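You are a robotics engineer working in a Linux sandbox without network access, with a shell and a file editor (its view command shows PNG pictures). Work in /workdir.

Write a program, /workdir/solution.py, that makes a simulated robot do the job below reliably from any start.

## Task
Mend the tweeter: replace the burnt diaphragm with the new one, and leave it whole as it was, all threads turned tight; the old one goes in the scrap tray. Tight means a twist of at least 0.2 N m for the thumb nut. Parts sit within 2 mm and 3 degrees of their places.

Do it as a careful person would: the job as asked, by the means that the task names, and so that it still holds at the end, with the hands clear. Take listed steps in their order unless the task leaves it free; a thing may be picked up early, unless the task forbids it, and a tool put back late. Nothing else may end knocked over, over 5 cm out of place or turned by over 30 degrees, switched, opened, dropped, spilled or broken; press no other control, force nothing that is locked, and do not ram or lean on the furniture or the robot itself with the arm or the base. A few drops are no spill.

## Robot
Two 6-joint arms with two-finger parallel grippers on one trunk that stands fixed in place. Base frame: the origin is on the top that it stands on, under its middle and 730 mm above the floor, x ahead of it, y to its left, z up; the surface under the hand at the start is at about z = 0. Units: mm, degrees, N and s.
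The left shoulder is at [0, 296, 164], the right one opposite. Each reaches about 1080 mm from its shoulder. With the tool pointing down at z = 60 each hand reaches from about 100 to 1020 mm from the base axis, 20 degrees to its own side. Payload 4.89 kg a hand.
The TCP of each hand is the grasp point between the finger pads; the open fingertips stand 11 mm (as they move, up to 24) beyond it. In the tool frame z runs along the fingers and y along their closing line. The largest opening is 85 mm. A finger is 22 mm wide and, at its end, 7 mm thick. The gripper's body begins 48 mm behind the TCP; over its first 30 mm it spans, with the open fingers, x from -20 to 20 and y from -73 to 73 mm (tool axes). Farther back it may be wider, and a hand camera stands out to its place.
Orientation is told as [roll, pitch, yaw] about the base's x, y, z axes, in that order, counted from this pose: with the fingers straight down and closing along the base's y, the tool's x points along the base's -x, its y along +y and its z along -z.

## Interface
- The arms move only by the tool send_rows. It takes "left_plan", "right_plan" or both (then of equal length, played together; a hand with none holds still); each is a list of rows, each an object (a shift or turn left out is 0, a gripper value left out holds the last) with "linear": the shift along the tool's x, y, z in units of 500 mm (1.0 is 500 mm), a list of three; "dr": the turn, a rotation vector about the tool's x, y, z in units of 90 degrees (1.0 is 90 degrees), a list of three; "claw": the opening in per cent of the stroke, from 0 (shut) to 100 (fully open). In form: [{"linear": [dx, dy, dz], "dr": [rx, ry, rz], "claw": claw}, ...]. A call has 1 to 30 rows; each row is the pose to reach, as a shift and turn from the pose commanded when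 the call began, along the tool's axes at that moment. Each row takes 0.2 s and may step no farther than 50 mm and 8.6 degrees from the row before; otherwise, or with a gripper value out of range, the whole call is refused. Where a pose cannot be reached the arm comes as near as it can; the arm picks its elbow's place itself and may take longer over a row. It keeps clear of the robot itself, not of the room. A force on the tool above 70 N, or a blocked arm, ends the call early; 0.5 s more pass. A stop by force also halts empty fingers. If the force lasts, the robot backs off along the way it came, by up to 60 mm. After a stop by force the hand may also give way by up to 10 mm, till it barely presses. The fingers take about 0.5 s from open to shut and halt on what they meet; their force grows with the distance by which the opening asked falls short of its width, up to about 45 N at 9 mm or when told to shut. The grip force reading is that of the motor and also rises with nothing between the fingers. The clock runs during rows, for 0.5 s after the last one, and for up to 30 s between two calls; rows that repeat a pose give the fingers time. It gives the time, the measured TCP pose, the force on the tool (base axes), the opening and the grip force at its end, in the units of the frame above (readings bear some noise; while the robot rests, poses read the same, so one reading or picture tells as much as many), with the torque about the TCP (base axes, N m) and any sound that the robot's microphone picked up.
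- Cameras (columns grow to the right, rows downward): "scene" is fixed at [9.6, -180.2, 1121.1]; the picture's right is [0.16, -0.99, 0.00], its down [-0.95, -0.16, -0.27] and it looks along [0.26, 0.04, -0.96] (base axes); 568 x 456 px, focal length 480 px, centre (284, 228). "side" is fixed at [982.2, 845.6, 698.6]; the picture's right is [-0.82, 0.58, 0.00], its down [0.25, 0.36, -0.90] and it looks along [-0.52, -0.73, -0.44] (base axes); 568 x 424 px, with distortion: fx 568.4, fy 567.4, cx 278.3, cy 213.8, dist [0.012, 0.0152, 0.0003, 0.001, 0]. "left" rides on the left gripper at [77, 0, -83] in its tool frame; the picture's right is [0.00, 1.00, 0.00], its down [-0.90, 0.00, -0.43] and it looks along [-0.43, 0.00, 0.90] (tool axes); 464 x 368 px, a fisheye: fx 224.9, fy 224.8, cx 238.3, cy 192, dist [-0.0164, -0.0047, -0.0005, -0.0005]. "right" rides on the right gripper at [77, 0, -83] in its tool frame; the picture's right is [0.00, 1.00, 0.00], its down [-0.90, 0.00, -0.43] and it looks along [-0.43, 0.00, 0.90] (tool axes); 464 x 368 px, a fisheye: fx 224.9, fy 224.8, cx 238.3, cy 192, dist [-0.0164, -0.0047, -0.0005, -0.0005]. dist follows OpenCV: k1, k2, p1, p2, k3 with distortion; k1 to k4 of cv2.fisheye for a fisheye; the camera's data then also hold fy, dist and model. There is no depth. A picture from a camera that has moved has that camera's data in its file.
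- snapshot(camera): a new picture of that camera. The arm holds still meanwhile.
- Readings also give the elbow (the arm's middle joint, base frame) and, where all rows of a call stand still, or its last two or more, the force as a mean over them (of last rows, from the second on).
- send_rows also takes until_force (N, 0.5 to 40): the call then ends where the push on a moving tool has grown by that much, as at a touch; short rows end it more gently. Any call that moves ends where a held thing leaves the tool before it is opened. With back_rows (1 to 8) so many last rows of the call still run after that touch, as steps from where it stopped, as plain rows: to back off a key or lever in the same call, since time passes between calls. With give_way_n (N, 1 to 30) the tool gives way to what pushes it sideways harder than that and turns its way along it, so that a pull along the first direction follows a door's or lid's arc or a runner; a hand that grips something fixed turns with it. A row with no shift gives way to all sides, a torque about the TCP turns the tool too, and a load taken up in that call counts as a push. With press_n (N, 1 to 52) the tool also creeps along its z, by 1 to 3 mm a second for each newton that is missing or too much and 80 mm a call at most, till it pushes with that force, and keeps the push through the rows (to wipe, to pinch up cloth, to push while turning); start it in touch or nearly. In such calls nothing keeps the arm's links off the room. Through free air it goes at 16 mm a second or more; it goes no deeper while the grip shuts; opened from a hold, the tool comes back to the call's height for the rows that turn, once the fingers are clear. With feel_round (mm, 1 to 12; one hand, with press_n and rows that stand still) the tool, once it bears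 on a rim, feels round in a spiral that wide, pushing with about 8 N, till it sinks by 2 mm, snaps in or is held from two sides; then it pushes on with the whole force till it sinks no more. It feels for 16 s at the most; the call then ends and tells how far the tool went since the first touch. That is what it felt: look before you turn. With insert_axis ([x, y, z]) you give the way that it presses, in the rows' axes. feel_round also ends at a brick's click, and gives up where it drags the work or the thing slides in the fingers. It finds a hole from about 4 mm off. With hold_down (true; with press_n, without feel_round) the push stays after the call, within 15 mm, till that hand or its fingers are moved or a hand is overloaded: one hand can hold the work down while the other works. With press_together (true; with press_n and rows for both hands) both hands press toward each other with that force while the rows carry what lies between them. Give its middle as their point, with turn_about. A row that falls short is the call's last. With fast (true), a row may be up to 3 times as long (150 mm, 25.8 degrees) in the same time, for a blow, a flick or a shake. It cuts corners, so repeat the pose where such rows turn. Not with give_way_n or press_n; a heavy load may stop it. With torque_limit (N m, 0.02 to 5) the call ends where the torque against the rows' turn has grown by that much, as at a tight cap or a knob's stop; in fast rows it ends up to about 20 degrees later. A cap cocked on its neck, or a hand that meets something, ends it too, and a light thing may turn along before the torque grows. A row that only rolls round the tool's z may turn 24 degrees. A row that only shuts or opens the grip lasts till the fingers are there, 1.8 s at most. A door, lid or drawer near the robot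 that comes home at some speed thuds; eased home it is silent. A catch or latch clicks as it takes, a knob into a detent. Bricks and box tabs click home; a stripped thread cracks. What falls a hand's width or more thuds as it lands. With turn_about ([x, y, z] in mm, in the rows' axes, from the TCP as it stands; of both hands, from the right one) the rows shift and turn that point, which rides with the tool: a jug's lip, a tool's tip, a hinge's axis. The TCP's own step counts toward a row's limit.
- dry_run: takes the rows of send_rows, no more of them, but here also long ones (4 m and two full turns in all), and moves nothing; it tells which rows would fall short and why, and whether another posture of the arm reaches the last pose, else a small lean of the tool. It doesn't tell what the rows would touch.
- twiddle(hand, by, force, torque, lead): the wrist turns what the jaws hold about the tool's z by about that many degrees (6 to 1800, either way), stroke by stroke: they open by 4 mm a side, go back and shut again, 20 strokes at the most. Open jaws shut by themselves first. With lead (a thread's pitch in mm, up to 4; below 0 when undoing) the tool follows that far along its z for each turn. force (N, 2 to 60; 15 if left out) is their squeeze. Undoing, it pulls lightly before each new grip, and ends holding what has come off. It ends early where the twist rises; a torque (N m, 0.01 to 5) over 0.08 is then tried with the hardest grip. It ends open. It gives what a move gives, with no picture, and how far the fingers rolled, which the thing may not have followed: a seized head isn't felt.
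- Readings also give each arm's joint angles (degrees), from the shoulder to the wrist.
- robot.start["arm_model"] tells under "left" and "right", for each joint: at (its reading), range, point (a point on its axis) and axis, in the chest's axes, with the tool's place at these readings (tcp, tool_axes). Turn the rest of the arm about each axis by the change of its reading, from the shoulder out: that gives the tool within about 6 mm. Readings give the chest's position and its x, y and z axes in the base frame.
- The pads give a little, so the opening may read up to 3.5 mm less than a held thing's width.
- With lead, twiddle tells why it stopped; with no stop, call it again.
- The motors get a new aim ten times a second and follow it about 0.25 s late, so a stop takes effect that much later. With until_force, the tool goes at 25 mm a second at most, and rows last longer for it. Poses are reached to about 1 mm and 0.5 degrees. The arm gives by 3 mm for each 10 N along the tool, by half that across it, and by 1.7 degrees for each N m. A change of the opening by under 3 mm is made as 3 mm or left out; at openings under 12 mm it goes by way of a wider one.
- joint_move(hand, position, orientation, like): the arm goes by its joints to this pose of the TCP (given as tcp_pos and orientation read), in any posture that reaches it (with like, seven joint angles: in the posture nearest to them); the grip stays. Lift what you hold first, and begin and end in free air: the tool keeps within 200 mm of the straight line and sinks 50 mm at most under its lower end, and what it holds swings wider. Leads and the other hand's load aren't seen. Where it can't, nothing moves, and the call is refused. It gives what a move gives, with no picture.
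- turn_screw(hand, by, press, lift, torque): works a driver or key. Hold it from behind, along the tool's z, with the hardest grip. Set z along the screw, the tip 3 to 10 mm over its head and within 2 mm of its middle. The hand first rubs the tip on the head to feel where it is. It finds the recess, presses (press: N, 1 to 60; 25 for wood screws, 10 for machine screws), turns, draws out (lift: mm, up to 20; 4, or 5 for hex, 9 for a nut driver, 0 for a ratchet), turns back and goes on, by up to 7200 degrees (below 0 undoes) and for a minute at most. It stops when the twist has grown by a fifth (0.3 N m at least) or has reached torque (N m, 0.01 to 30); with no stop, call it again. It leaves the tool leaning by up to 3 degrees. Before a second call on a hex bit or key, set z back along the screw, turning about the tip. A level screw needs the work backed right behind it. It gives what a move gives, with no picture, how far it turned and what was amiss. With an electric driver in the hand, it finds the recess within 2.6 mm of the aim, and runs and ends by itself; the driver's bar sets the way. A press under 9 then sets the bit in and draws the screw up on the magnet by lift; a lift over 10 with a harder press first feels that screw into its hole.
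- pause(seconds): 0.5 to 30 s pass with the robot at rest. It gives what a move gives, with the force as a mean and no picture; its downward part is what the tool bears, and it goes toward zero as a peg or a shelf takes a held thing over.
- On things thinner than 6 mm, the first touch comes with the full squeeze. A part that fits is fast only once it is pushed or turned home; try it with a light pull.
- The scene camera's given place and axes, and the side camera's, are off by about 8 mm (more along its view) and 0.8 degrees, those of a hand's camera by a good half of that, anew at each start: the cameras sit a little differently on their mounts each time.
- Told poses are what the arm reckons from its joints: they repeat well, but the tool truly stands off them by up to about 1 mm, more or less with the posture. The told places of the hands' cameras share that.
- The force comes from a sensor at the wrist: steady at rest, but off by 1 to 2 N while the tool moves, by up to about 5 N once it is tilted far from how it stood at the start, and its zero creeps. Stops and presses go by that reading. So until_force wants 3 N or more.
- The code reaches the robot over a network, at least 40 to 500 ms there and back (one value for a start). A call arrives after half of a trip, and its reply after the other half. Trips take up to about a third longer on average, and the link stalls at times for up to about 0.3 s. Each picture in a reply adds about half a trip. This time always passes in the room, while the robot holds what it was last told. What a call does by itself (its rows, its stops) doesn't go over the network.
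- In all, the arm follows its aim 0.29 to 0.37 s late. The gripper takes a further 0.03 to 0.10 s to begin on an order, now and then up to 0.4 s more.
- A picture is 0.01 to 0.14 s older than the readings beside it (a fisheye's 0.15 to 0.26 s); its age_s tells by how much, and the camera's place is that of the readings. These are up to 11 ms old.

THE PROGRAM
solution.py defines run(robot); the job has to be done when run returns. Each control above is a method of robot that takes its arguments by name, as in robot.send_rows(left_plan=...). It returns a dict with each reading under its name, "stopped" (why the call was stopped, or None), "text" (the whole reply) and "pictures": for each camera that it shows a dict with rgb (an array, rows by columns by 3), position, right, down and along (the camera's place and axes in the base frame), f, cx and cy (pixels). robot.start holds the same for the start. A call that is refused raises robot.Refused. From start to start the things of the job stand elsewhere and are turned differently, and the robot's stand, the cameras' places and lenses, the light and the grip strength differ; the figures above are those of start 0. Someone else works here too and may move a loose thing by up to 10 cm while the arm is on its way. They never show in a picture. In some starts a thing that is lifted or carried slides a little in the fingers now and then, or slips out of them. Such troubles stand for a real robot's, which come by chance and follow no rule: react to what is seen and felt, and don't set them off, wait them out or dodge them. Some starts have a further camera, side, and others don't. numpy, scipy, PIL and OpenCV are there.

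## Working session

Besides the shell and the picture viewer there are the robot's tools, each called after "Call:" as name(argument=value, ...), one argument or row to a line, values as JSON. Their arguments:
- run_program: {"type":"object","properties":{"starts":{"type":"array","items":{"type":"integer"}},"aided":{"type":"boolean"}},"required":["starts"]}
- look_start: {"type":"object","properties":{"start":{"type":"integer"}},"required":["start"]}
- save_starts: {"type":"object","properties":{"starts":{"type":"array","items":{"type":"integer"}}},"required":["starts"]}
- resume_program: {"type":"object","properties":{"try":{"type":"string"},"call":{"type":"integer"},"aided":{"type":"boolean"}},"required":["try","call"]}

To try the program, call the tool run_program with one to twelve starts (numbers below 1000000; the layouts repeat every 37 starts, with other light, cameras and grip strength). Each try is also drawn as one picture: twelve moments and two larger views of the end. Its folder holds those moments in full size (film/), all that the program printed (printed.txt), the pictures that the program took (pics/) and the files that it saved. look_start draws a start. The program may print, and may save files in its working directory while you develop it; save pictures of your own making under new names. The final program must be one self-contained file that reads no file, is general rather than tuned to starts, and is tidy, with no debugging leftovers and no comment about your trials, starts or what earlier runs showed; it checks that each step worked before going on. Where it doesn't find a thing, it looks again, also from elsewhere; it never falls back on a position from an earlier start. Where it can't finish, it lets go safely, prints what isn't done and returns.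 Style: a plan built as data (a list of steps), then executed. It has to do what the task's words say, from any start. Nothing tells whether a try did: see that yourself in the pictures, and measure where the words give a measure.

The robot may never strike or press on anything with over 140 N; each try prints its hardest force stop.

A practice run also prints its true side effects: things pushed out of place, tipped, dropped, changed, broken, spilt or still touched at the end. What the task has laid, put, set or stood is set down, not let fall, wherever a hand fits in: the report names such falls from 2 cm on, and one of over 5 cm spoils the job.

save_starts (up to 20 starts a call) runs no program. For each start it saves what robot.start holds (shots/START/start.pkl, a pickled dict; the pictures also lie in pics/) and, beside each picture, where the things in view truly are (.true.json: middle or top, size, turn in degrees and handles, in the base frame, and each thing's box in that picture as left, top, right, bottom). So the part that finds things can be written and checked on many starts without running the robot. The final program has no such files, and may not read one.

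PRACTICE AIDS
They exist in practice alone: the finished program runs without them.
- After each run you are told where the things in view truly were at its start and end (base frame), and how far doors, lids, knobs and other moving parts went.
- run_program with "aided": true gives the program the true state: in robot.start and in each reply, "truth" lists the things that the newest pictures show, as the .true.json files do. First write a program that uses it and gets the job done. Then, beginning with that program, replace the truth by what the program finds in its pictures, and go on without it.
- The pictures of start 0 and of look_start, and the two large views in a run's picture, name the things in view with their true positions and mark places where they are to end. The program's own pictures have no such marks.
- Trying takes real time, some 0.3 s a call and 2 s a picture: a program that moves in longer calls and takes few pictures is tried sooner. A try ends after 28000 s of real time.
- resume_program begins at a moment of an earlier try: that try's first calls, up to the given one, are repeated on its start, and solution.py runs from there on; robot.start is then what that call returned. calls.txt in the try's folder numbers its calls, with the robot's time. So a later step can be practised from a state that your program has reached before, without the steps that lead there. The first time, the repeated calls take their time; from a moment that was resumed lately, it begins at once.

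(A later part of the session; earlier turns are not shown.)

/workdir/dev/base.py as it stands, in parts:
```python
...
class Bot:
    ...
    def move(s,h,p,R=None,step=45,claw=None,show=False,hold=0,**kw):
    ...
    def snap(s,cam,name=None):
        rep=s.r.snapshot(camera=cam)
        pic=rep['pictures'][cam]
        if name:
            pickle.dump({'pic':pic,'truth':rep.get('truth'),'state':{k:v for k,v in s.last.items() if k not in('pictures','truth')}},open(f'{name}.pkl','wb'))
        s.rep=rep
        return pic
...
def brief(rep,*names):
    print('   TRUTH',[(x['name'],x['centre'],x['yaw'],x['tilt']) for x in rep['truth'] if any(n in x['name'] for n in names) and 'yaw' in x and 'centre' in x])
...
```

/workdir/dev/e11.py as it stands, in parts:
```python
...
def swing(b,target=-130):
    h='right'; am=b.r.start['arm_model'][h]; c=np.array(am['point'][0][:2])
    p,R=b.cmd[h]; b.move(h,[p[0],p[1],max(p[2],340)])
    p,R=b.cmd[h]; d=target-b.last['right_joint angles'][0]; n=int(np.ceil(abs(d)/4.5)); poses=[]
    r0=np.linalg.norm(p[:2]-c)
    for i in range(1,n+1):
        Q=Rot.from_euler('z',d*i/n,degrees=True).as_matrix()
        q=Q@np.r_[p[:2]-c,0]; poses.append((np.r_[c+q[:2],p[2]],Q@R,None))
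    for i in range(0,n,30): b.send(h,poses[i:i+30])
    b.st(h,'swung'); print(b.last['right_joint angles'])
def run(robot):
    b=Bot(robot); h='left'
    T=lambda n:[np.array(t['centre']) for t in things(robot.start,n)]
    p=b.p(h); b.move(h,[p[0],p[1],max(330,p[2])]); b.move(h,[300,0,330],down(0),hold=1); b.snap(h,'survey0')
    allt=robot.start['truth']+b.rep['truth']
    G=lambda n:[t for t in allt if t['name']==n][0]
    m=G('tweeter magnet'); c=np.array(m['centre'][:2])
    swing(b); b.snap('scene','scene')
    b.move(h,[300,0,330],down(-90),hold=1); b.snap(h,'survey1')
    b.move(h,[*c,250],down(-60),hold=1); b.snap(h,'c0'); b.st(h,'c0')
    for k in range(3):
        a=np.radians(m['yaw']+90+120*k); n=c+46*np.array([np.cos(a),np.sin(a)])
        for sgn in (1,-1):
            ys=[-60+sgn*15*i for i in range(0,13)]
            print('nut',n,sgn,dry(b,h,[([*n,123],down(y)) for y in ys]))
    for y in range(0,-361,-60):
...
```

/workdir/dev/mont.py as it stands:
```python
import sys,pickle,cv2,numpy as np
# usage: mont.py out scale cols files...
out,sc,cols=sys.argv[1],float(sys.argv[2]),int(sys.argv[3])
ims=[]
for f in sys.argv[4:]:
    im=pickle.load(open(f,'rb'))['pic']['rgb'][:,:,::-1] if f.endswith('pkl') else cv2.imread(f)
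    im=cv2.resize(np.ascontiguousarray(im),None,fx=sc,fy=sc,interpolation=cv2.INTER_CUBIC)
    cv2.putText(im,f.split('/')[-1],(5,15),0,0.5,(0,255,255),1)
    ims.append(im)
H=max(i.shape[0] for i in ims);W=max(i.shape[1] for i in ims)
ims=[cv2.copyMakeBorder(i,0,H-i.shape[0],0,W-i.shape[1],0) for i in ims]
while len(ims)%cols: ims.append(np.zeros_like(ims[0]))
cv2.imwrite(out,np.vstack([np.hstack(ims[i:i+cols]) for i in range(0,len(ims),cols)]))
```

```bash
cd /workdir; for s in 19 7 32 9 12 17; do echo == $s; grep -E "^(nut|centre|swung|\[|STOP)" runs/013_start$s/log.txt | sed 's/left hand would fall short//; s/the arm would meet/meet/; s/every row is in reach/OK/' | cut -c1-170; done; grep -h "^s[01]" runs/013*/log.txt | cut -c1-150
```

```text
== 19
swung t 8.5 rt 14 [199.5, -547.1, 340.1] [-0.2, 0.1, -74.2] err [122.55  60.86   0.1 ] [ 0.02  0.2  42.7 ] F [0.9, 1.4, 0.3] T [-0.18, 0.12, -0.01] w 85.3 gf 0.0 J6 -13.0
[-87.1, -50.6, 0.0, 118.3, 67.7, 90.2, -13.0]
nut [ 208.45 -272.99] 1 : row 1, 2, 3, 4, 5, 6, 7, 8, 9, 10, 11, 12, 13 (row 1: meet the other arm; short by 134.0 mm and 0.0 degrees; another posture of the arm reaches 
nut [ 208.45 -272.99] -1 : row 1 (row 1: meet the other arm; short by 134.0 mm and 0.0 degrees; another posture of the arm reaches the last pose)
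nut [ 226.37 -195.36] 1 : row 11, 12, 13 (row 11: joint 6 at its end (1 is at the shoulder); short by 1.0 mm and 17.0 degrees; another posture of the arm reaches the last
nut [ 226.37 -195.36] -1 OK
nut [ 150.18 -218.65] 1 : row 1, 2, 3, 4, 5, 6, 7, 8, 9, 10, 11, 12, 13 (row 1: meet the other arm; short by 135.0 mm and 0.0 degrees; no clear posture reaches the last p
nut [ 150.18 -218.65] -1 : row 1, 2, 3, 4, 5, 6, 7, 8, 9, 10, 11, 12, 13 (row 1: meet the other arm; short by 135.0 mm and 0.0 degrees; no clear posture reaches the last 
centre 0 : row 1, 2, 3 (row 1: meet the other arm; short by 49.0 mm and 0.0 degrees; another posture of the arm reaches the last pose)
centre -60 : row 1, 2, 3 (row 1: meet the other arm; short by 49.0 mm and 0.0 degrees; another posture of the arm reaches the last pose)
centre -120 : row 1 (row 1: meet the other arm; short by 49.0 mm and 0.0 degrees; another posture of the arm reaches the last pose)
centre -180 : row 1 (row 1: meet the other arm; short by 49.0 mm and 0.0 degrees; another posture of the arm reaches the last pose)
centre -240 : row 1 (row 1: meet the other arm; short by 49.0 mm and 0.0 degrees; another posture of the arm reaches the last pose)
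centre -300 : row 1 (row 1: meet the other arm; short by 49.0 mm and 0.0 degrees; another posture of the arm reaches the last pose)
centre -360 : row 1 (row 1: meet the other arm; short by 49.0 mm and 0.0 degrees; another posture of the arm reaches the last pose)
== 7
swung t 8.3 rt 13 [-29.1, -734.5, 353.3] [0.0, 0.0, -82.5] err [ 0.07  0.69 -0.5 ] [ 0.11 -0.09  0.2 ] F [0.0, -0.1, 0.0] T [0.05, -0.01, 0.01] w 85.1 gf 0.2 J6 -47.5  
[-130.0, -26.6, 0.0, 109.1, 82.5, 90.0, -47.5]
nut [ 191.38 -232.01] 1 : row 1, 2, 3, 4, 5, 6, 7, 8, 9, 10, 11, 12, 13 (row 1: meet the other arm; short by 135.0 mm and 0.0 degrees; another posture of the arm reaches 
nut [ 191.38 -232.01] -1 : row 1, 2, 3, 4, 5, 6, 7, 8, 9, 10, 11, 12, 13 (row 1: meet the other arm; short by 135.0 mm and 0.0 degrees; another posture of the arm reaches
nut [ 188.6  -152.38] 1 : row 13 (row 13: joint 6 at its end (1 is at the shoulder); short by 1.0 mm and 6.0 degrees; no clear posture reaches the last pose from here; it
nut [ 188.6  -152.38] -1 : row 13 (row 13: joint 6 at its end (1 is at the shoulder); short by 1.0 mm and 3.0 degrees; no clear posture reaches the last pose from here; i
nut [ 121.03 -194.61] 1 : row 13 (row 13: joint 6 at its end (1 is at the shoulder); short by 1.0 mm and 14.0 degrees; another posture of the arm reaches the last pose)
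nut [ 121.03 -194.61] -1 OK
centre 0 OK
centre -60 OK
centre -120 OK
centre -180 OK
centre -240 OK
centre -300 OK
centre -360 OK
== 32
swung t 11.2 rt 20 [-57.9, -767.8, 352.7] [-0.1, 0.1, -103.7] err [-0.54  0.21 -0.3 ] [ 0.1  -0.02 -0.1 ] F [0.5, -0.1, 0.0] T [0.03, 0.06, 0.0] w 85.1 gf 0.0 J6 -26.3  
[-130.0, -20.4, 0.0, 105.7, 85.1, 90.1, -26.3]
nut [ 163.82 -118.01] 1 : row 13 (row 13: joint 6 at its end (1 is at the shoulder); short by 2.0 mm and 9.0 degrees; another posture of the arm reaches the last pose)
nut [ 163.82 -118.01] -1 OK
nut [ 98.56 -72.31] 1 : row 13 (row 13: joint 6 at its end (1 is at the shoulder); short by 1.0 mm and 15.0 degrees; another posture of the arm reaches the last pose)
nut [ 98.56 -72.31] -1 OK
nut [  91.62 -151.68] 1 : row 13 (row 13: joint 6 at its end (1 is at the shoulder); short by 2.0 mm and 18.0 degrees; another posture of the arm reaches the last pose)
nut [  91.62 -151.68] -1 OK
centre 0 OK
centre -60 OK
centre -120 OK
centre -180 OK
centre -240 OK
centre -300 OK
centre -360 OK
== 9
swung t 12.2 rt 15 [-153.4, -882.8, 340.0] [0.2, 0.1, -139.5] err [-0.12 -0.15  0.  ] [ 0.05 -0.22  0.2 ] F [0.1, -0.2, 0.3] T [0.05, 0.01, -0.02] w 85.1 gf 0.1 J6 9.4  
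[-130.1, 0.0, 0.0, 91.0, 90.9, 89.8, 9.4]
nut [185.58   7.05] 1 OK
nut [185.58   7.05] -1 : row 13 (row 13: joint 6 at its end (1 is at the shoulder); short by 1.0 mm and 9.0 degrees; another posture of the arm reaches the last pose)
nut [106.01   2.88] 1 : row 13 (row 13: joint 6 at its end (1 is at the shoulder); short by 2.0 mm and 9.0 degrees; another posture of the arm reaches the last pose)
nut [106.01   2.88] -1 OK
nut [149.41 -63.94] 1 : row 13 (row 13: joint 6 at its end (1 is at the shoulder); short by 2.0 mm and 8.0 degrees; another posture of the arm reaches the last pose)
nut [149.41 -63.94] -1 OK
centre 0 OK
centre -60 OK
centre -120 OK
centre -180 OK
centre -240 : row 3 (row 3: joint 6 at its end (1 is at the shoulder); short by 4.0 mm and 3.0 degrees; another posture of the arm reaches the last pose)
centre -300 OK
centre -360 OK
== 12
swung t 14.2 rt 21 [-216.1, -958.5, 339.6] [0.0, 0.1, -152.1] err [ 0.79 -0.61 -0.4 ] [ 0.09 -0.18  0.1 ] F [0.2, -0.3, -0.5] T [0.07, 0.04, 0.02] w 85.3 gf 0.1 J6 22.2  
[-129.9, 13.4, 0.0, 75.9, 89.2, 90.0, 22.2]
nut [246.97  23.39] 1 OK
nut [246.97  23.39] -1 : row 13 (row 13: joint 6 at its end (1 is at the shoulder); short by 2.0 mm and 18.0 degrees; another posture of the arm reaches the last pose)
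nut [179.4   65.62] 1 OK
nut [179.4   65.62] -1 : row 13 (row 13: joint 6 at its end (1 is at the shoulder); short by 1.0 mm and 14.0 degrees; another posture of the arm reaches the last pose)
nut [176.62 -14.01] 1 OK
nut [176.62 -14.01] -1 : row 13 (row 13: joint 6 at its end (1 is at the shoulder); short by 1.0 mm and 7.0 degrees; another posture of the arm reaches the last pose)
centre 0 OK
centre -60 OK
centre -120 OK
centre -180 OK
centre -240 : row 3 (row 3: joint 6 at its end (1 is at the shoulder); short by 17.0 mm and 12.0 degrees; another posture of the arm reaches the last pose)
centre -300 OK
centre -360 OK
== 17
swung t 12.1 rt 14 [-125.3, -851.6, 340.6] [0.0, -0.2, -134.1] err [ 0.57 -0.93  0.6 ] [-0.    0.14 -0.1 ] F [-0.1, 0.2, 0.1] T [-0.01, -0.01, -0.02] w 85.2 gf 0.0 J6 4.3
[-129.8, -5.8, 0.0, 96.4, 90.8, 90.0, 4.3]
nut [439.49 -51.98] 1 OK
nut [439.49 -51.98] -1 : row 12, 13 (row 12: joint 6 at its end (1 is at the shoulder); short by 1.0 mm and 12.0 degrees; another posture of the arm reaches the last pose
nut [387.22   8.15] 1 OK
nut [387.22   8.15] -1 : row 12, 13 (row 12: joint 6 at its end (1 is at the shoulder); short by 1.0 mm and 13.0 degrees; another posture of the arm reaches the last pose
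nut [361.28 -67.18] 1 OK
nut [361.28 -67.18] -1 : row 12, 13 (row 12: joint 6 at its end (1 is at the shoulder); short by 2.0 mm and 5.0 degrees; another posture of the arm reaches the last pose)
centre 0 OK
centre -60 OK
centre -120 OK
centre -180 OK
centre -240 : row 3 (row 3: joint 6 at its end (1 is at the shoulder); short by 34.0 mm and 24.0 degrees; another posture of the arm reaches the last pose)
centre -300 OK
centre -360 OK
s0 t 49.7 rt 90 [254.3, 185.0, 199.9] [0.1, 0.2, 0.0] err [-0.7  0.  -0.1] [ 0.1  0.2 -0. ] F [0.5, 0.2, 0.3] T [0.0, 0.04, 0.02] w 85.3 gf 0.1 J6 24.
s1 t 51.4 rt 92 [177.6, 184.9, 130.0] [0.1, 0.2, 0.0] err [-0.4 -0.1  0. ] [ 0.1  0.2 -0. ] F [0.7, -0.4, 0.4] T [0.09, 0.07, 0.0] w 85.3 gf 0.1 J6 32
s0 t 59.9 rt 111 [285.6, 209.2, 199.7] [-0.1, -0.1, 0.1] err [-0.4  0.2 -0.3] [-0.1 -0.1  0.1] F [0.6, -0.4, 0.1] T [0.06, 0.07, -0.01] w 85.1 gf 0.1 
s1 t 62.1 rt 116 [208.6, 209.6, 129.5] [0.0, -0.1, 0.1] err [-0.4  0.6 -0.5] [ 0.  -0.1  0.1] F [0.7, -0.6, 0.3] T [0.08, 0.11, 0.0] w 85.1 gf 0.0 J6 
s0 t 58.3 rt 103 [283.2, 169.2, 199.7] [0.0, -0.3, 0.0] err [ 0.2  0.2 -0.3] [ 0.  -0.3  0. ] F [0.3, -0.5, 0.3] T [0.09, 0.06, 0.0] w 85.2 gf 0.1 J6 
s1 t 60.5 rt 107 [205.9, 168.6, 129.9] [0.0, -0.3, 0.0] err [-0.1 -0.4 -0.1] [ 0.  -0.3  0. ] F [1.0, 0.1, 0.0] T [-0.01, 0.15, -0.01] w 85.2 gf 0.0 J
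s0 t 36.0 rt 80 [358.1, 398.3, 404.6] [0.0, 0.0, 1.6] err [ 77.1 223.3 204.6] [0.  0.  1.6] F [0.3, -0.2, 0.6] T [0.03, 0.03, -0.02] w 85.3 gf 0.0 J6 
s1 t 37.7 rt 83 [281.1, 396.7, 334.8] [-0.1, 0.0, 1.6] err [ 77.1 221.7 204.8] [-0.1 -0.   1.6] F [-0.4, -0.2, 0.1] T [0.06, -0.06, 0.01] w 85.3 gf 0.
s0 t 49.7 rt 91 [278.2, 170.1, 199.9] [0.1, -0.1, 0.0] err [ 0.2  0.1 -0.1] [ 0.1 -0.1  0. ] F [0.3, 0.1, 0.1] T [0.02, 0.04, 0.0] w 85.3 gf 0.1 J6 25
s1 t 51.4 rt 93 [201.0, 170.2, 130.0] [0.1, -0.1, 0.0] err [0.  0.2 0. ] [ 0.1 -0.1  0. ] F [1.0, -0.7, 0.8] T [0.11, 0.12, 0.01] w 85.3 gf 0.0 J6 32.
s0 t 41.7 rt 87 [285.0, 113.2, 200.1] [0.0, 0.0, -0.1] err [0.  0.2 0.1] [ 0.   0.  -0.1] F [0.2, 0.0, -0.1] T [-0.01, 0.04, 0.01] w 85.1 gf 0.1 J6 33
s1 t 43.2 rt 90 [208.4, 113.5, 130.1] [0.0, 0.0, -0.1] err [0.4 0.5 0.1] [ 0.   0.  -0.1] F [0.3, 0.5, 0.0] T [-0.07, 0.04, 0.01] w 85.1 gf 0.1 J6 40.
s0 t 67.0 rt 119 [317.5, 39.0, 200.1] [0.1, 0.1, 0.1] err [-0.5  0.   0.1] [0.1 0.1 0.1] F [-0.2, 0.0, 0.1] T [0.01, -0.03, 0.01] w 85.1 gf 0.1 J6 39.
s1 t 69.6 rt 123 [240.8, 39.2, 129.7] [0.1, 0.0, 0.1] err [-0.2  0.2 -0.3] [0.1 0.  0.1] F [0.0, 0.1, -0.3] T [0.02, -0.01, 0.02] w 85.1 gf 0.0 J6 46.
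s0 t 66.3 rt 102 [312.0, 224.8, 200.0] [-0.1, 0.0, 0.0] err [ 0.  -0.2  0. ] [-0.1  0.  -0. ] F [0.5, -0.1, -0.2] T [0.02, 0.06, 0.02] w 85.3 gf 0.0 J
s1 t 68.7 rt 105 [234.8, 225.2, 129.6] [-0.1, 0.0, 0.0] err [-0.2  0.2 -0.4] [-0.1  0.  -0. ] F [0.1, 0.3, 0.0] T [-0.04, 0.03, 0.03] w 85.3 gf 0.1 J6
s0 t 52.3 rt 104 [303.2, 163.1, 200.3] [0.0, 0.2, 0.1] err [-0.8  0.1  0.3] [-0.   0.2  0.1] F [-0.1, 0.0, 0.0] T [0.0, -0.03, -0.01] w 85.2 gf 0.1 J6
s1 t 54.3 rt 107 [226.4, 163.9, 130.3] [0.1, 0.0, 0.1] err [-0.6  0.9  0.3] [0.1 0.  0.1] F [-0.2, -0.2, 0.6] T [0.03, -0.01, -0.01] w 85.2 gf 0.2 J6 
s0 t 42.3 rt 88 [298.4, 223.4, 204.7] [0.0, -0.1, -1.8] err [19.4  7.4  4.7] [-0.  -0.1 -1.8] F [0.9, 0.7, 0.1] T [-0.09, 0.12, 0.0] w 85.1 gf 0.0 J6 
s1 t 43.9 rt 91 [221.9, 226.3, 134.4] [0.0, 0.0, -1.8] err [19.9 10.3  4.4] [ 0.   0.  -1.8] F [0.7, 0.2, 0.5] T [-0.04, 0.09, -0.01] w 85.1 gf 0.1 J6
s0 t 66.2 rt 112 [281.9, 154.3, 199.6] [0.0, 0.0, 0.0] err [-0.1  0.3 -0.4] [0. 0. 0.] F [0.2, 0.2, 0.3] T [-0.02, 0.03, 0.01] w 85.3 gf 0.0 J6 27.3  
s1 t 68.9 rt 115 [204.7, 154.7, 129.8] [0.0, 0.1, 0.0] err [-0.3  0.7 -0.2] [-0.   0.1  0. ] F [0.2, 0.0, 0.3] T [0.0, 0.03, 0.01] w 85.3 gf 0.0 J6 35
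s0 t 47.3 rt 91 [270.1, 206.7, 199.7] [-0.2, 0.0, -0.1] err [ 0.1  0.7 -0.3] [-0.2  0.  -0.1] F [0.2, -0.2, 0.4] T [0.05, 0.03, 0.01] w 85.1 gf 0.0 J6
s1 t 49.0 rt 94 [192.7, 206.0, 129.9] [-0.1, 0.1, -0.1] err [-0.3  0.  -0.1] [-0.1  0.1 -0.1] F [0.6, 0.6, 0.4] T [-0.06, 0.08, -0.01] w 85.1 gf 0.1 J
```

```bash
cd /workdir; python - <<'E'
s=open('dev/e11.py').read()
s=s.replace("""    p,R=b.cmd[h]; d=target""","""    p,R=b.cmd[h]; v=p[:2]-c; b.move(h,[*(c+v/np.linalg.norm(v)*580),p[2]])
    p,R=b.cmd[h]; d=target""")
s=s.replace("swing(b); b.snap('scene','scene')","swing(b); b.snap('scene','scene'); brief(b.rep,'magnet','nut')")
open('dev/e11.py','w').write(s)
E
cat dev/base.py dev/e11.py > solution.py
```

```text
(no output)
```

Call:
run_program(
  starts=[56,44,42,101,202,303,404,505],
  aided=true,
)

```text
start 56: the program ran to its end; ended at 50 s after 55 calls; force stops 0; side effects: none; picture: runs/014_start56/film.png
truly, at the start (base frame, mm): tweeter magnet middle [195.0, -229.0, 45.0], turned -163.0 degrees; diaphragm middle [398.0, 160.0, 15.0], turned -89.0 degrees; back cover middle [195.0, -229.0, 73.0], turned -163.0 degrees; thumb nut middle [208.0, -273.0, 96.0], turned -163.0 degrees; thumb nut middle [226.0, -196.0, 96.0], turned -163.0 degrees; thumb nut middle [150.0, -219.0, 96.0], turned -163.0 degrees; scrap top [204.0, 175.0, 4.0], turned -78.0 degrees; tweeter leaflet middle [584.0, 31.0, 133.0], turned -91.0 degrees; duster middle [411.0, -269.0, 17.0], its own corners [[501.0, -216.0, 1.0], [453.0, -267.0, 1.0], [425.0, -354.0, 2.0], [424.0, -280.0, 47.0]], 30% lying open; red band t-shirt middle [268.0, -487.0, 27.0], its own corners (two of the hem, then the upper outer ends) [[188.0, -450.0, 2.0], [296.0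, -590.0, 2.0], [317.0, -529.0, 25.0], [260.0, -394.0, 1.0]], the middle of its top edge [347.0, -508.0, 2.0], 21% lying open; white spares tray middle [398.0, 160.0, 8.0], turned -89.0 degrees
truly, at the end (base frame, mm): tweeter magnet middle [200.0, -237.0, 45.0], turned -151.0 degrees; diaphragm middle [398.0, 160.0, 15.0], turned -89.0 degrees; back cover middle [200.0, -237.0, 73.0], turned -151.0 degrees; thumb nut middle [222.0, -277.0, 96.0], turned -99.0 degrees; thumb nut middle [223.0, -198.0, 96.0], turned -151.0 degrees; thumb nut middle [154.0, -236.0, 96.0], turned -151.0 degrees; scrap top [204.0, 175.0, 4.0], turned -78.0 degrees; scrap tray middle [204.0, 175.0, 12.0], turned -78.0 degrees; hex key middle [65.0, 290.0, 3.0], turned -86.0 degrees; white spares tray middle [398.0, 160.0, 8.0], turned -89.0 degrees; string wax stick middle [-35.0, 110.0, 28.0], turned 163.0 degrees; tweeter leaflet middle [584.0, 31.0, 133.0], turned -91.0 degrees

start 44: the program ran to its end; ended at 55 s after 54 calls; force stops 0; side effects: none; picture: runs/014_start44/film.png
truly, at the start (base frame, mm): tweeter magnet middle [167.0, -193.0, 45.0], turned -148.0 degrees; diaphragm middle [395.0, 163.0, 15.0], turned -91.0 degrees; back cover middle [167.0, -193.0, 73.0], turned -148.0 degrees; thumb nut middle [191.0, -232.0, 96.0], turned -148.0 degrees; thumb nut middle [189.0, -152.0, 96.0], turned -148.0 degrees; thumb nut middle [121.0, -194.0, 96.0], turned -148.0 degrees; scrap top [202.0, 216.0, 4.0], turned -93.0 degrees; tweeter leaflet middle [594.0, 30.0, 133.0], turned -90.0 degrees; duster middle [411.0, -269.0, 17.0], its own corners [[500.0, -216.0, 1.0], [453.0, -267.0, 1.0], [425.0, -354.0, 2.0], [423.0, -280.0, 47.0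]], 30% lying open; white spares tray middle [395.0, 163.0, 8.0], turned -91.0 degrees; red band t-shirt middle [268.0, -488.0, 27.0], its own corners (two of the hem, then the upper outer ends) [[188.0, -450.0, 2.0], [296.0, -590.0, 2.0], [317.0, -529.0, 25.0], [260.0, -394.0, 1.0]], the middle of its top edge [347.0, -509.0, 2.0], 21% lying open
truly, at the end (base frame, mm): tweeter magnet middle [167.0, -193.0, 45.0], turned -148.0 degrees; diaphragm middle [395.0, 163.0, 15.0], turned -91.0 degrees; back cover middle [167.0, -193.0, 73.0], turned -148.0 degrees; thumb nut middle [191.0, -232.0, 96.0], turned -148.0 degrees; thumb nut middle [189.0, -152.0, 96.0], turned -148.0 degrees; thumb nut middle [121.0, -194.0, 96.0], turned -148.0 degrees; scrap top [202.0, 216.0, 4.0], turned -93.0 degrees; scrap tray middle [202.0, 216.0, 12.0], turned -93.0 degrees; hex key middle [65.0, 290.0, 3.0], turned -86.0 degrees; white spares tray middle [395.0, 163.0, 8.0], turned -91.0 degrees; string wax stick middle [-35.0, 110.0, 28.0], turned 163.0 degrees; tweeter leaflet middle [594.0, 30.0, 133.0], turned -90.0 degrees

start 42: the program ran to its end; ended at 49 s after 54 calls; force stops 0; side effects: none; picture: runs/014_start42/film.png
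truly, at the start (base frame, mm): tweeter magnet middle [188.0, -170.0, 45.0], turned -35.0 degrees; diaphragm middle [401.0, 215.0, 15.0], turned -93.0 degrees; back cover middle [188.0, -170.0, 73.0], turned -35.0 degrees; thumb nut middle [215.0, -132.0, 96.0], turned -35.0 degrees; thumb nut middle [143.0, -166.0, 96.0], turned -35.0 degrees; thumb nut middle [208.0, -211.0, 96.0], turned -35.0 degrees; scrap top [227.0, 163.0, 4.0], turned -108.0 degrees; tweeter leaflet middle [594.0, 30.0, 133.0], turned -90.0 degrees; duster middle [411.0, -269.0, 17.0], its own corners [[500.0, -216.0, 1.0], [453.0, -267.0, 1.0], [425.0, -354.0, 2.0], [423.0, -280.0, 47.0]], 30% lying open; white spares tray middle [401.0, 215.0, 8.0], turned -93.0 degrees; red band t-shirt middle [268.0, -488.0, 27.0], its own corners (two of the hem, then the upper outer ends) [[188.0, -450.0, 2.0], [296.0, -590.0, 2.0], [317.0, -529.0, 25.0], [260.0, -394.0, 1.0]], the middle of its top edge [347.0, -509.0, 2.0], 21% lying open
truly, at the end (base frame, mm): tweeter magnet middle [188.0, -170.0, 45.0], turned -35.0 degrees; diaphragm middle [401.0, 215.0, 15.0], turned -93.0 degrees; back cover middle [188.0, -170.0, 73.0], turned -35.0 degrees; thumb nut middle [215.0, -132.0, 96.0], turned -35.0 degrees; thumb nut middle [143.0, -166.0, 96.0], turned -35.0 degrees; thumb nut middle [208.0, -211.0, 96.0], turned -35.0 degrees; scrap top [227.0, 163.0, 4.0], turned -108.0 degrees; scrap tray middle [227.0, 163.0, 12.0], turned -108.0 degrees; white spares tray middle [401.0, 215.0, 8.0], turned -93.0 degrees; hex key middle [65.0, 290.0, 3.0], turned -86.0 degrees; string wax stick middle [-35.0, 110.0, 28.0], turned 163.0 degrees; tweeter leaflet middle [594.0, 30.0, 133.0], turned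 -90.0 degrees

start 101: the program ran to its end; ended at 60 s after 54 calls; force stops 0; side effects: none; picture: runs/014_start101/film.png
truly, at the start (base frame, mm): tweeter magnet middle [349.0, -60.0, 45.0], turned -136.0 degrees; diaphragm middle [405.0, 160.0, 15.0], turned -90.0 degrees; back cover middle [349.0, -60.0, 73.0], turned -136.0 degrees; thumb nut middle [380.0, -93.0, 96.0], turned -136.0 degrees; thumb nut middle [362.0, -16.0, 96.0], turned -136.0 degrees; thumb nut middle [304.0, -71.0, 96.0], turned -136.0 degrees; scrap top [256.0, 227.0, 4.0], turned -93.0 degrees; tweeter leaflet middle [582.0, 41.0, 133.0], turned -90.0 degrees; white spares tray middle [405.0, 160.0, 8.0], turned -90.0 degrees; duster middle [411.0, -269.0, 17.0], its own corners [[500.0, -216.0, 1.0], [453.0, -267.0, 1.0], [425.0, -354.0, 2.0], [423.0, -280.0, 47.0]], 30% lying open; scrap tray middle [256.0, 227.0, 12.0], turned -93.0 degrees
truly, at the end (base frame, mm): tweeter magnet middle [349.0, -60.0, 45.0], turned -136.0 degrees; diaphragm middle [405.0, 160.0, 15.0], turned -90.0 degrees; back cover middle [349.0, -60.0, 73.0], turned -136.0 degrees; thumb nut middle [380.0, -93.0, 96.0], turned -136.0 degrees; thumb nut middle [362.0, -16.0, 96.0], turned -136.0 degrees; thumb nut middle [304.0, -71.0, 96.0], turned -136.0 degrees; scrap top [256.0, 227.0, 4.0], turned -93.0 degrees; scrap tray middle [256.0, 227.0, 12.0], turned -93.0 degrees; white spares tray middle [405.0, 160.0, 8.0], turned -90.0 degrees; hex key middle [65.0, 290.0, 3.0], turned -86.0 degrees; string wax stick middle [-35.0, 110.0, 28.0], turned 163.0 degrees; tweeter leaflet middle [582.0, 41.0, 133.0], turned -90.0 degrees

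start 202: the program ran to its end; ended at 65 s after 55 calls; force stops 0; side effects: none; picture: runs/014_start202/film.png
truly, at the start (base frame, mm): tweeter magnet middle [396.0, -37.0, 45.0], turned -109.0 degrees; diaphragm middle [398.0, 162.0, 15.0], turned -87.0 degrees; back cover middle [396.0, -37.0, 73.0], turned -109.0 degrees; thumb nut middle [440.0, -52.0, 96.0], turned -109.0 degrees; thumb nut middle [387.0, 8.0, 96.0], turned -109.0 degrees; thumb nut middle [361.0, -67.0, 96.0], turned -109.0 degrees; scrap top [206.0, 169.0, 4.0], turned -68.0 degrees; tweeter leaflet middle [590.0, 43.0, 133.0], turned -90.0 degrees; duster middle [411.0, -269.0, 17.0], its own corners [[500.0, -216.0, 1.0], [453.0, -267.0, 1.0], [425.0, -354.0, 2.0], [423.0, -280.0, 47.0]], 30% lying open; white spares tray middle [398.0, 162.0, 8.0], turned -87.0 degrees
truly, at the end (base frame, mm): tweeter magnet middle [396.0, -37.0, 45.0], turned -109.0 degrees; diaphragm middle [398.0, 162.0, 15.0], turned -87.0 degrees; back cover middle [396.0, -37.0, 73.0], turned -109.0 degrees; thumb nut middle [440.0, -52.0, 96.0], turned -109.0 degrees; thumb nut middle [387.0, 8.0, 96.0], turned -109.0 degrees; thumb nut middle [361.0, -67.0, 96.0], turned -109.0 degrees; scrap top [206.0, 169.0, 4.0], turned -68.0 degrees; scrap tray middle [206.0, 169.0, 12.0], turned -68.0 degrees; hex key middle [65.0, 290.0, 3.0], turned -86.0 degrees; white spares tray middle [398.0, 162.0, 8.0], turned -87.0 degrees; string wax stick middle [-35.0, 110.0, 28.0], turned 163.0 degrees; tweeter leaflet middle [590.0, 43.0, 133.0], turned -90.0 degrees

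start 303: the program ran to its end; ended at 60 s after 54 calls; force stops 0; side effects: none; picture: runs/014_start303/film.png
truly, at the start (base frame, mm): tweeter magnet middle [167.0, -193.0, 45.0], turned -148.0 degrees; diaphragm middle [395.0, 163.0, 15.0], turned -91.0 degrees; back cover middle [167.0, -193.0, 73.0], turned -148.0 degrees; thumb nut middle [191.0, -232.0, 96.0], turned -148.0 degrees; thumb nut middle [189.0, -152.0, 96.0], turned -148.0 degrees; thumb nut middle [121.0, -194.0, 96.0], turned -148.0 degrees; scrap top [202.0, 216.0, 4.0], turned -93.0 degrees; tweeter leaflet middle [594.0, 30.0, 133.0], turned -90.0 degrees; red band t-shirt middle [268.0, -488.0, 27.0], its own corners (two of the hem, then the upper outer ends) [[188.0, -450.0, 2.0], [296.0, -590.0, 2.0], [317.0, -529.0, 25.0], [260.0, -394.0, 1.0]], the middle of its top edge [347.0, -509.0, 2.0], 21% lying open; duster middle [411.0, -269.0, 17.0], its own corners [[500.0, -216.0, 1.0], [453.0, -267.0, 1.0], [425.0, -354.0, 2.0], [423.0, -280.0, 47.0]], 30% lying open; white spares tray middle [395.0, 163.0, 8.0], turned -91.0 degrees
truly, at the end (base frame, mm): tweeter magnet middle [167.0, -193.0, 45.0], turned -148.0 degrees; diaphragm middle [395.0, 163.0, 15.0], turned -91.0 degrees; back cover middle [167.0, -193.0, 73.0], turned -148.0 degrees; thumb nut middle [191.0, -232.0, 96.0], turned -148.0 degrees; thumb nut middle [189.0, -152.0, 96.0], turned -148.0 degrees; thumb nut middle [121.0, -194.0, 96.0], turned -148.0 degrees; scrap top [202.0, 216.0, 4.0], turned -93.0 degrees; scrap tray middle [202.0, 216.0, 12.0], turned -93.0 degrees; hex key middle [65.0, 290.0, 3.0], turned -86.0 degrees; white spares tray middle [395.0, 163.0, 8.0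], turned -91.0 degrees; string wax stick middle [-35.0, 110.0, 28.0], turned 163.0 degrees; tweeter leaflet middle [594.0, 30.0, 133.0], turned -90.0 degrees

start 404: the program ran to its end; ended at 73 s after 55 calls; force stops 0; side effects: none; picture: runs/014_start404/film.png
truly, at the start (base frame, mm): tweeter magnet middle [170.0, -42.0, 45.0], turned -82.0 degrees; diaphragm middle [389.0, 166.0, 15.0], turned -93.0 degrees; back cover middle [170.0, -42.0, 73.0], turned -82.0 degrees; thumb nut middle [216.0, -36.0, 96.0], turned -82.0 degrees; thumb nut middle [142.0, -6.0, 96.0], turned -82.0 degrees; thumb nut middle [153.0, -85.0, 96.0], turned -82.0 degrees; scrap top [198.0, 223.0, 4.0], turned -91.0 degrees; tweeter leaflet middle [589.0, 14.0, 133.0], turned -92.0 degrees; white spares tray middle [389.0, 166.0, 8.0], turned -93.0 degrees; duster middle [411.0, -269.0, 17.0], its own corners [[500.0, -216.0, 1.0], [453.0, -267.0, 1.0], [425.0, -354.0, 2.0], [423.0, -280.0, 47.0]], 30% lying open
truly, at the end (base frame, mm): tweeter magnet middle [170.0, -42.0, 45.0], turned -82.0 degrees; diaphragm middle [389.0, 166.0, 15.0], turned -93.0 degrees; back cover middle [170.0, -42.0, 73.0], turned -82.0 degrees; thumb nut middle [216.0, -36.0, 96.0], turned -82.0 degrees; thumb nut middle [142.0, -6.0, 96.0], turned -82.0 degrees; thumb nut middle [153.0, -85.0, 96.0], turned -82.0 degrees; scrap top [198.0, 223.0, 4.0], turned -91.0 degrees; scrap tray middle [198.0, 223.0, 12.0], turned -91.0 degrees; hex key middle [65.0, 290.0, 3.0], turned -86.0 degrees; white spares tray middle [389.0, 166.0, 8.0], turned -93.0 degrees; string wax stick middle [-35.0, 110.0, 28.0], turned 163.0 degrees; tweeter leaflet middle [589.0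, 14.0, 133.0], turned -92.0 degrees

start 505: the program ran to its end; ended at 62 s after 54 calls; force stops 0; side effects: none; picture: runs/014_start505/film.png
truly, at the start (base frame, mm): tweeter magnet middle [248.0, -39.0, 45.0], turned -73.0 degrees; diaphragm middle [391.0, 153.0, 15.0], turned -90.0 degrees; back cover middle [248.0, -39.0, 73.0], turned -73.0 degrees; thumb nut middle [292.0, -26.0, 96.0], turned -73.0 degrees; thumb nut middle [214.0, -8.0, 96.0], turned -73.0 degrees; thumb nut middle [237.0, -84.0, 96.0], turned -73.0 degrees; scrap top [234.0, 201.0, 4.0], turned -87.0 degrees; tweeter leaflet middle [589.0, 34.0, 133.0], turned -90.0 degrees; white spares tray middle [391.0, 153.0, 8.0], turned -90.0 degrees; duster middle [411.0, -269.0, 17.0], its own corners [[500.0, -216.0, 1.0], [453.0, -267.0, 1.0], [425.0, -354.0, 2.0], [423.0, -280.0, 47.0]], 30% lying open; scrap tray middle [234.0, 201.0, 12.0], turned -87.0 degrees
truly, at the end (base frame, mm): tweeter magnet middle [248.0, -39.0, 45.0], turned -73.0 degrees; diaphragm middle [391.0, 153.0, 15.0], turned -90.0 degrees; back cover middle [248.0, -39.0, 73.0], turned -73.0 degrees; thumb nut middle [292.0, -26.0, 96.0], turned -73.0 degrees; thumb nut middle [214.0, -8.0, 96.0], turned -73.0 degrees; thumb nut middle [237.0, -84.0, 96.0], turned -73.0 degrees; scrap top [234.0, 201.0, 4.0], turned -87.0 degrees; scrap tray middle [234.0, 201.0, 12.0], turned -87.0 degrees; white spares tray middle [391.0, 153.0, 8.0], turned -90.0 degrees; hex key middle [65.0, 290.0, 3.0], turned -86.0 degrees; string wax stick middle [-35.0, 110.0, 28.0], turned 163.0 degrees; tweeter leaflet middle [589.0, 34.0, 133.0], turned -90.0 degrees
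```

```bash
cd /workdir; for s in 56 44; do echo == $s; grep -E "^(nut|centre|swung|\[|STOP|   TR)" runs/014_start$s/log.txt | sed 's/left hand would fall short//; s/the arm would meet/meet/; s/every row is in reach/OK/' | cut -c1-270; done; python dev/mont.py v/a.png 1.3 3 runs/014_start56/{survey0,scene,survey1,c0,c1,c2,c4,c5,s0}.pkl
```

```text
== 56
swung t 14.7 rt 21 [-200.8, -938.4, 339.2] [-0.2, 0.2, -149.3] err [-0.01 -0.34 -0.8 ] [ 0.19 -0.12 -0.1 ] F [-0.1, -0.2, 0.0] T [0.03, 0.01, 0.0] w 85.1 gf 0.1 J6 19.3  
[-130.0, 10.0, 0.0, 80.1, 89.9, 90.1, 19.3]
   TRUTH [('tweeter magnet', [200.0, -237.0, 45.0], -151.0, 0), ('thumb nut', [222.0, -277.0, 96.0], -99.0, 0), ('thumb nut', [223.0, -198.0, 96.0], -151.0, 0), ('thumb nut', [154.0, -236.0, 96.0], -151.0, 0)]
nut [ 208.45 -272.99] 1 : row 13 (row 13: joint 6 at its end (1 is at the shoulder); short by 1.0 mm and 12.0 degrees; another posture of the arm reaches the last pose)
nut [ 208.45 -272.99] -1 OK
nut [ 226.37 -195.36] 1 : row 13 (row 13: joint 6 at its end (1 is at the shoulder); short by 1.0 mm and 7.0 degrees; no clear posture reaches the last pose from here; it does with the tool turned by [8.0, -13.0, 0.0] degrees about the base axes)
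nut [ 226.37 -195.36] -1 OK
nut [ 150.18 -218.65] 1 : row 13 (row 13: joint 6 at its end (1 is at the shoulder); short by 1.0 mm and 15.0 degrees; another posture of the arm reaches the last pose)
nut [ 150.18 -218.65] -1 OK
centre 0 OK
centre -60 OK
centre -120 OK
centre -180 OK
centre -240 OK
centre -300 OK
centre -360 OK
== 44
swung t 11.5 rt 14 [-201.1, -936.8, 367.9] [-0.1, -0.1, -101.4] err [0.39 0.91 0.6 ] [0.02 0.1  0.2 ] F [1.3, -0.4, 0.1] T [0.04, 0.17, -0.04] w 85.2 gf 0.0 J6 -28.8  
[-130.2, 9.8, 0.0, 76.3, 86.1, 90.0, -28.8]
   TRUTH [('tweeter magnet', [167.0, -193.0, 45.0], -148.0, 0), ('thumb nut', [191.0, -232.0, 96.0], -148.0, 0), ('thumb nut', [189.0, -152.0, 96.0], -148.0, 0), ('thumb nut', [121.0, -194.0, 96.0], -148.0, 0)]
nut [ 191.38 -232.01] 1 : row 13 (row 13: joint 6 at its end (1 is at the shoulder); short by 1.0 mm and 12.0 degrees; another posture of the arm reaches the last pose)
nut [ 191.38 -232.01] -1 OK
nut [ 188.6  -152.38] 1 : row 13 (row 13: joint 6 at its end (1 is at the shoulder); short by 2.0 mm and 9.0 degrees; another posture of the arm reaches the last pose)
nut [ 188.6  -152.38] -1 OK
nut [ 121.03 -194.61] 1 : row 13 (row 13: joint 6 at its end (1 is at the shoulder); short by 2.0 mm and 17.0 degrees; another posture of the arm reaches the last pose)
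nut [ 121.03 -194.61] -1 OK
centre 0 OK
centre -60 OK
centre -120 OK
centre -180 OK
centre -240 OK
centre -300 OK
centre -360 OK
```

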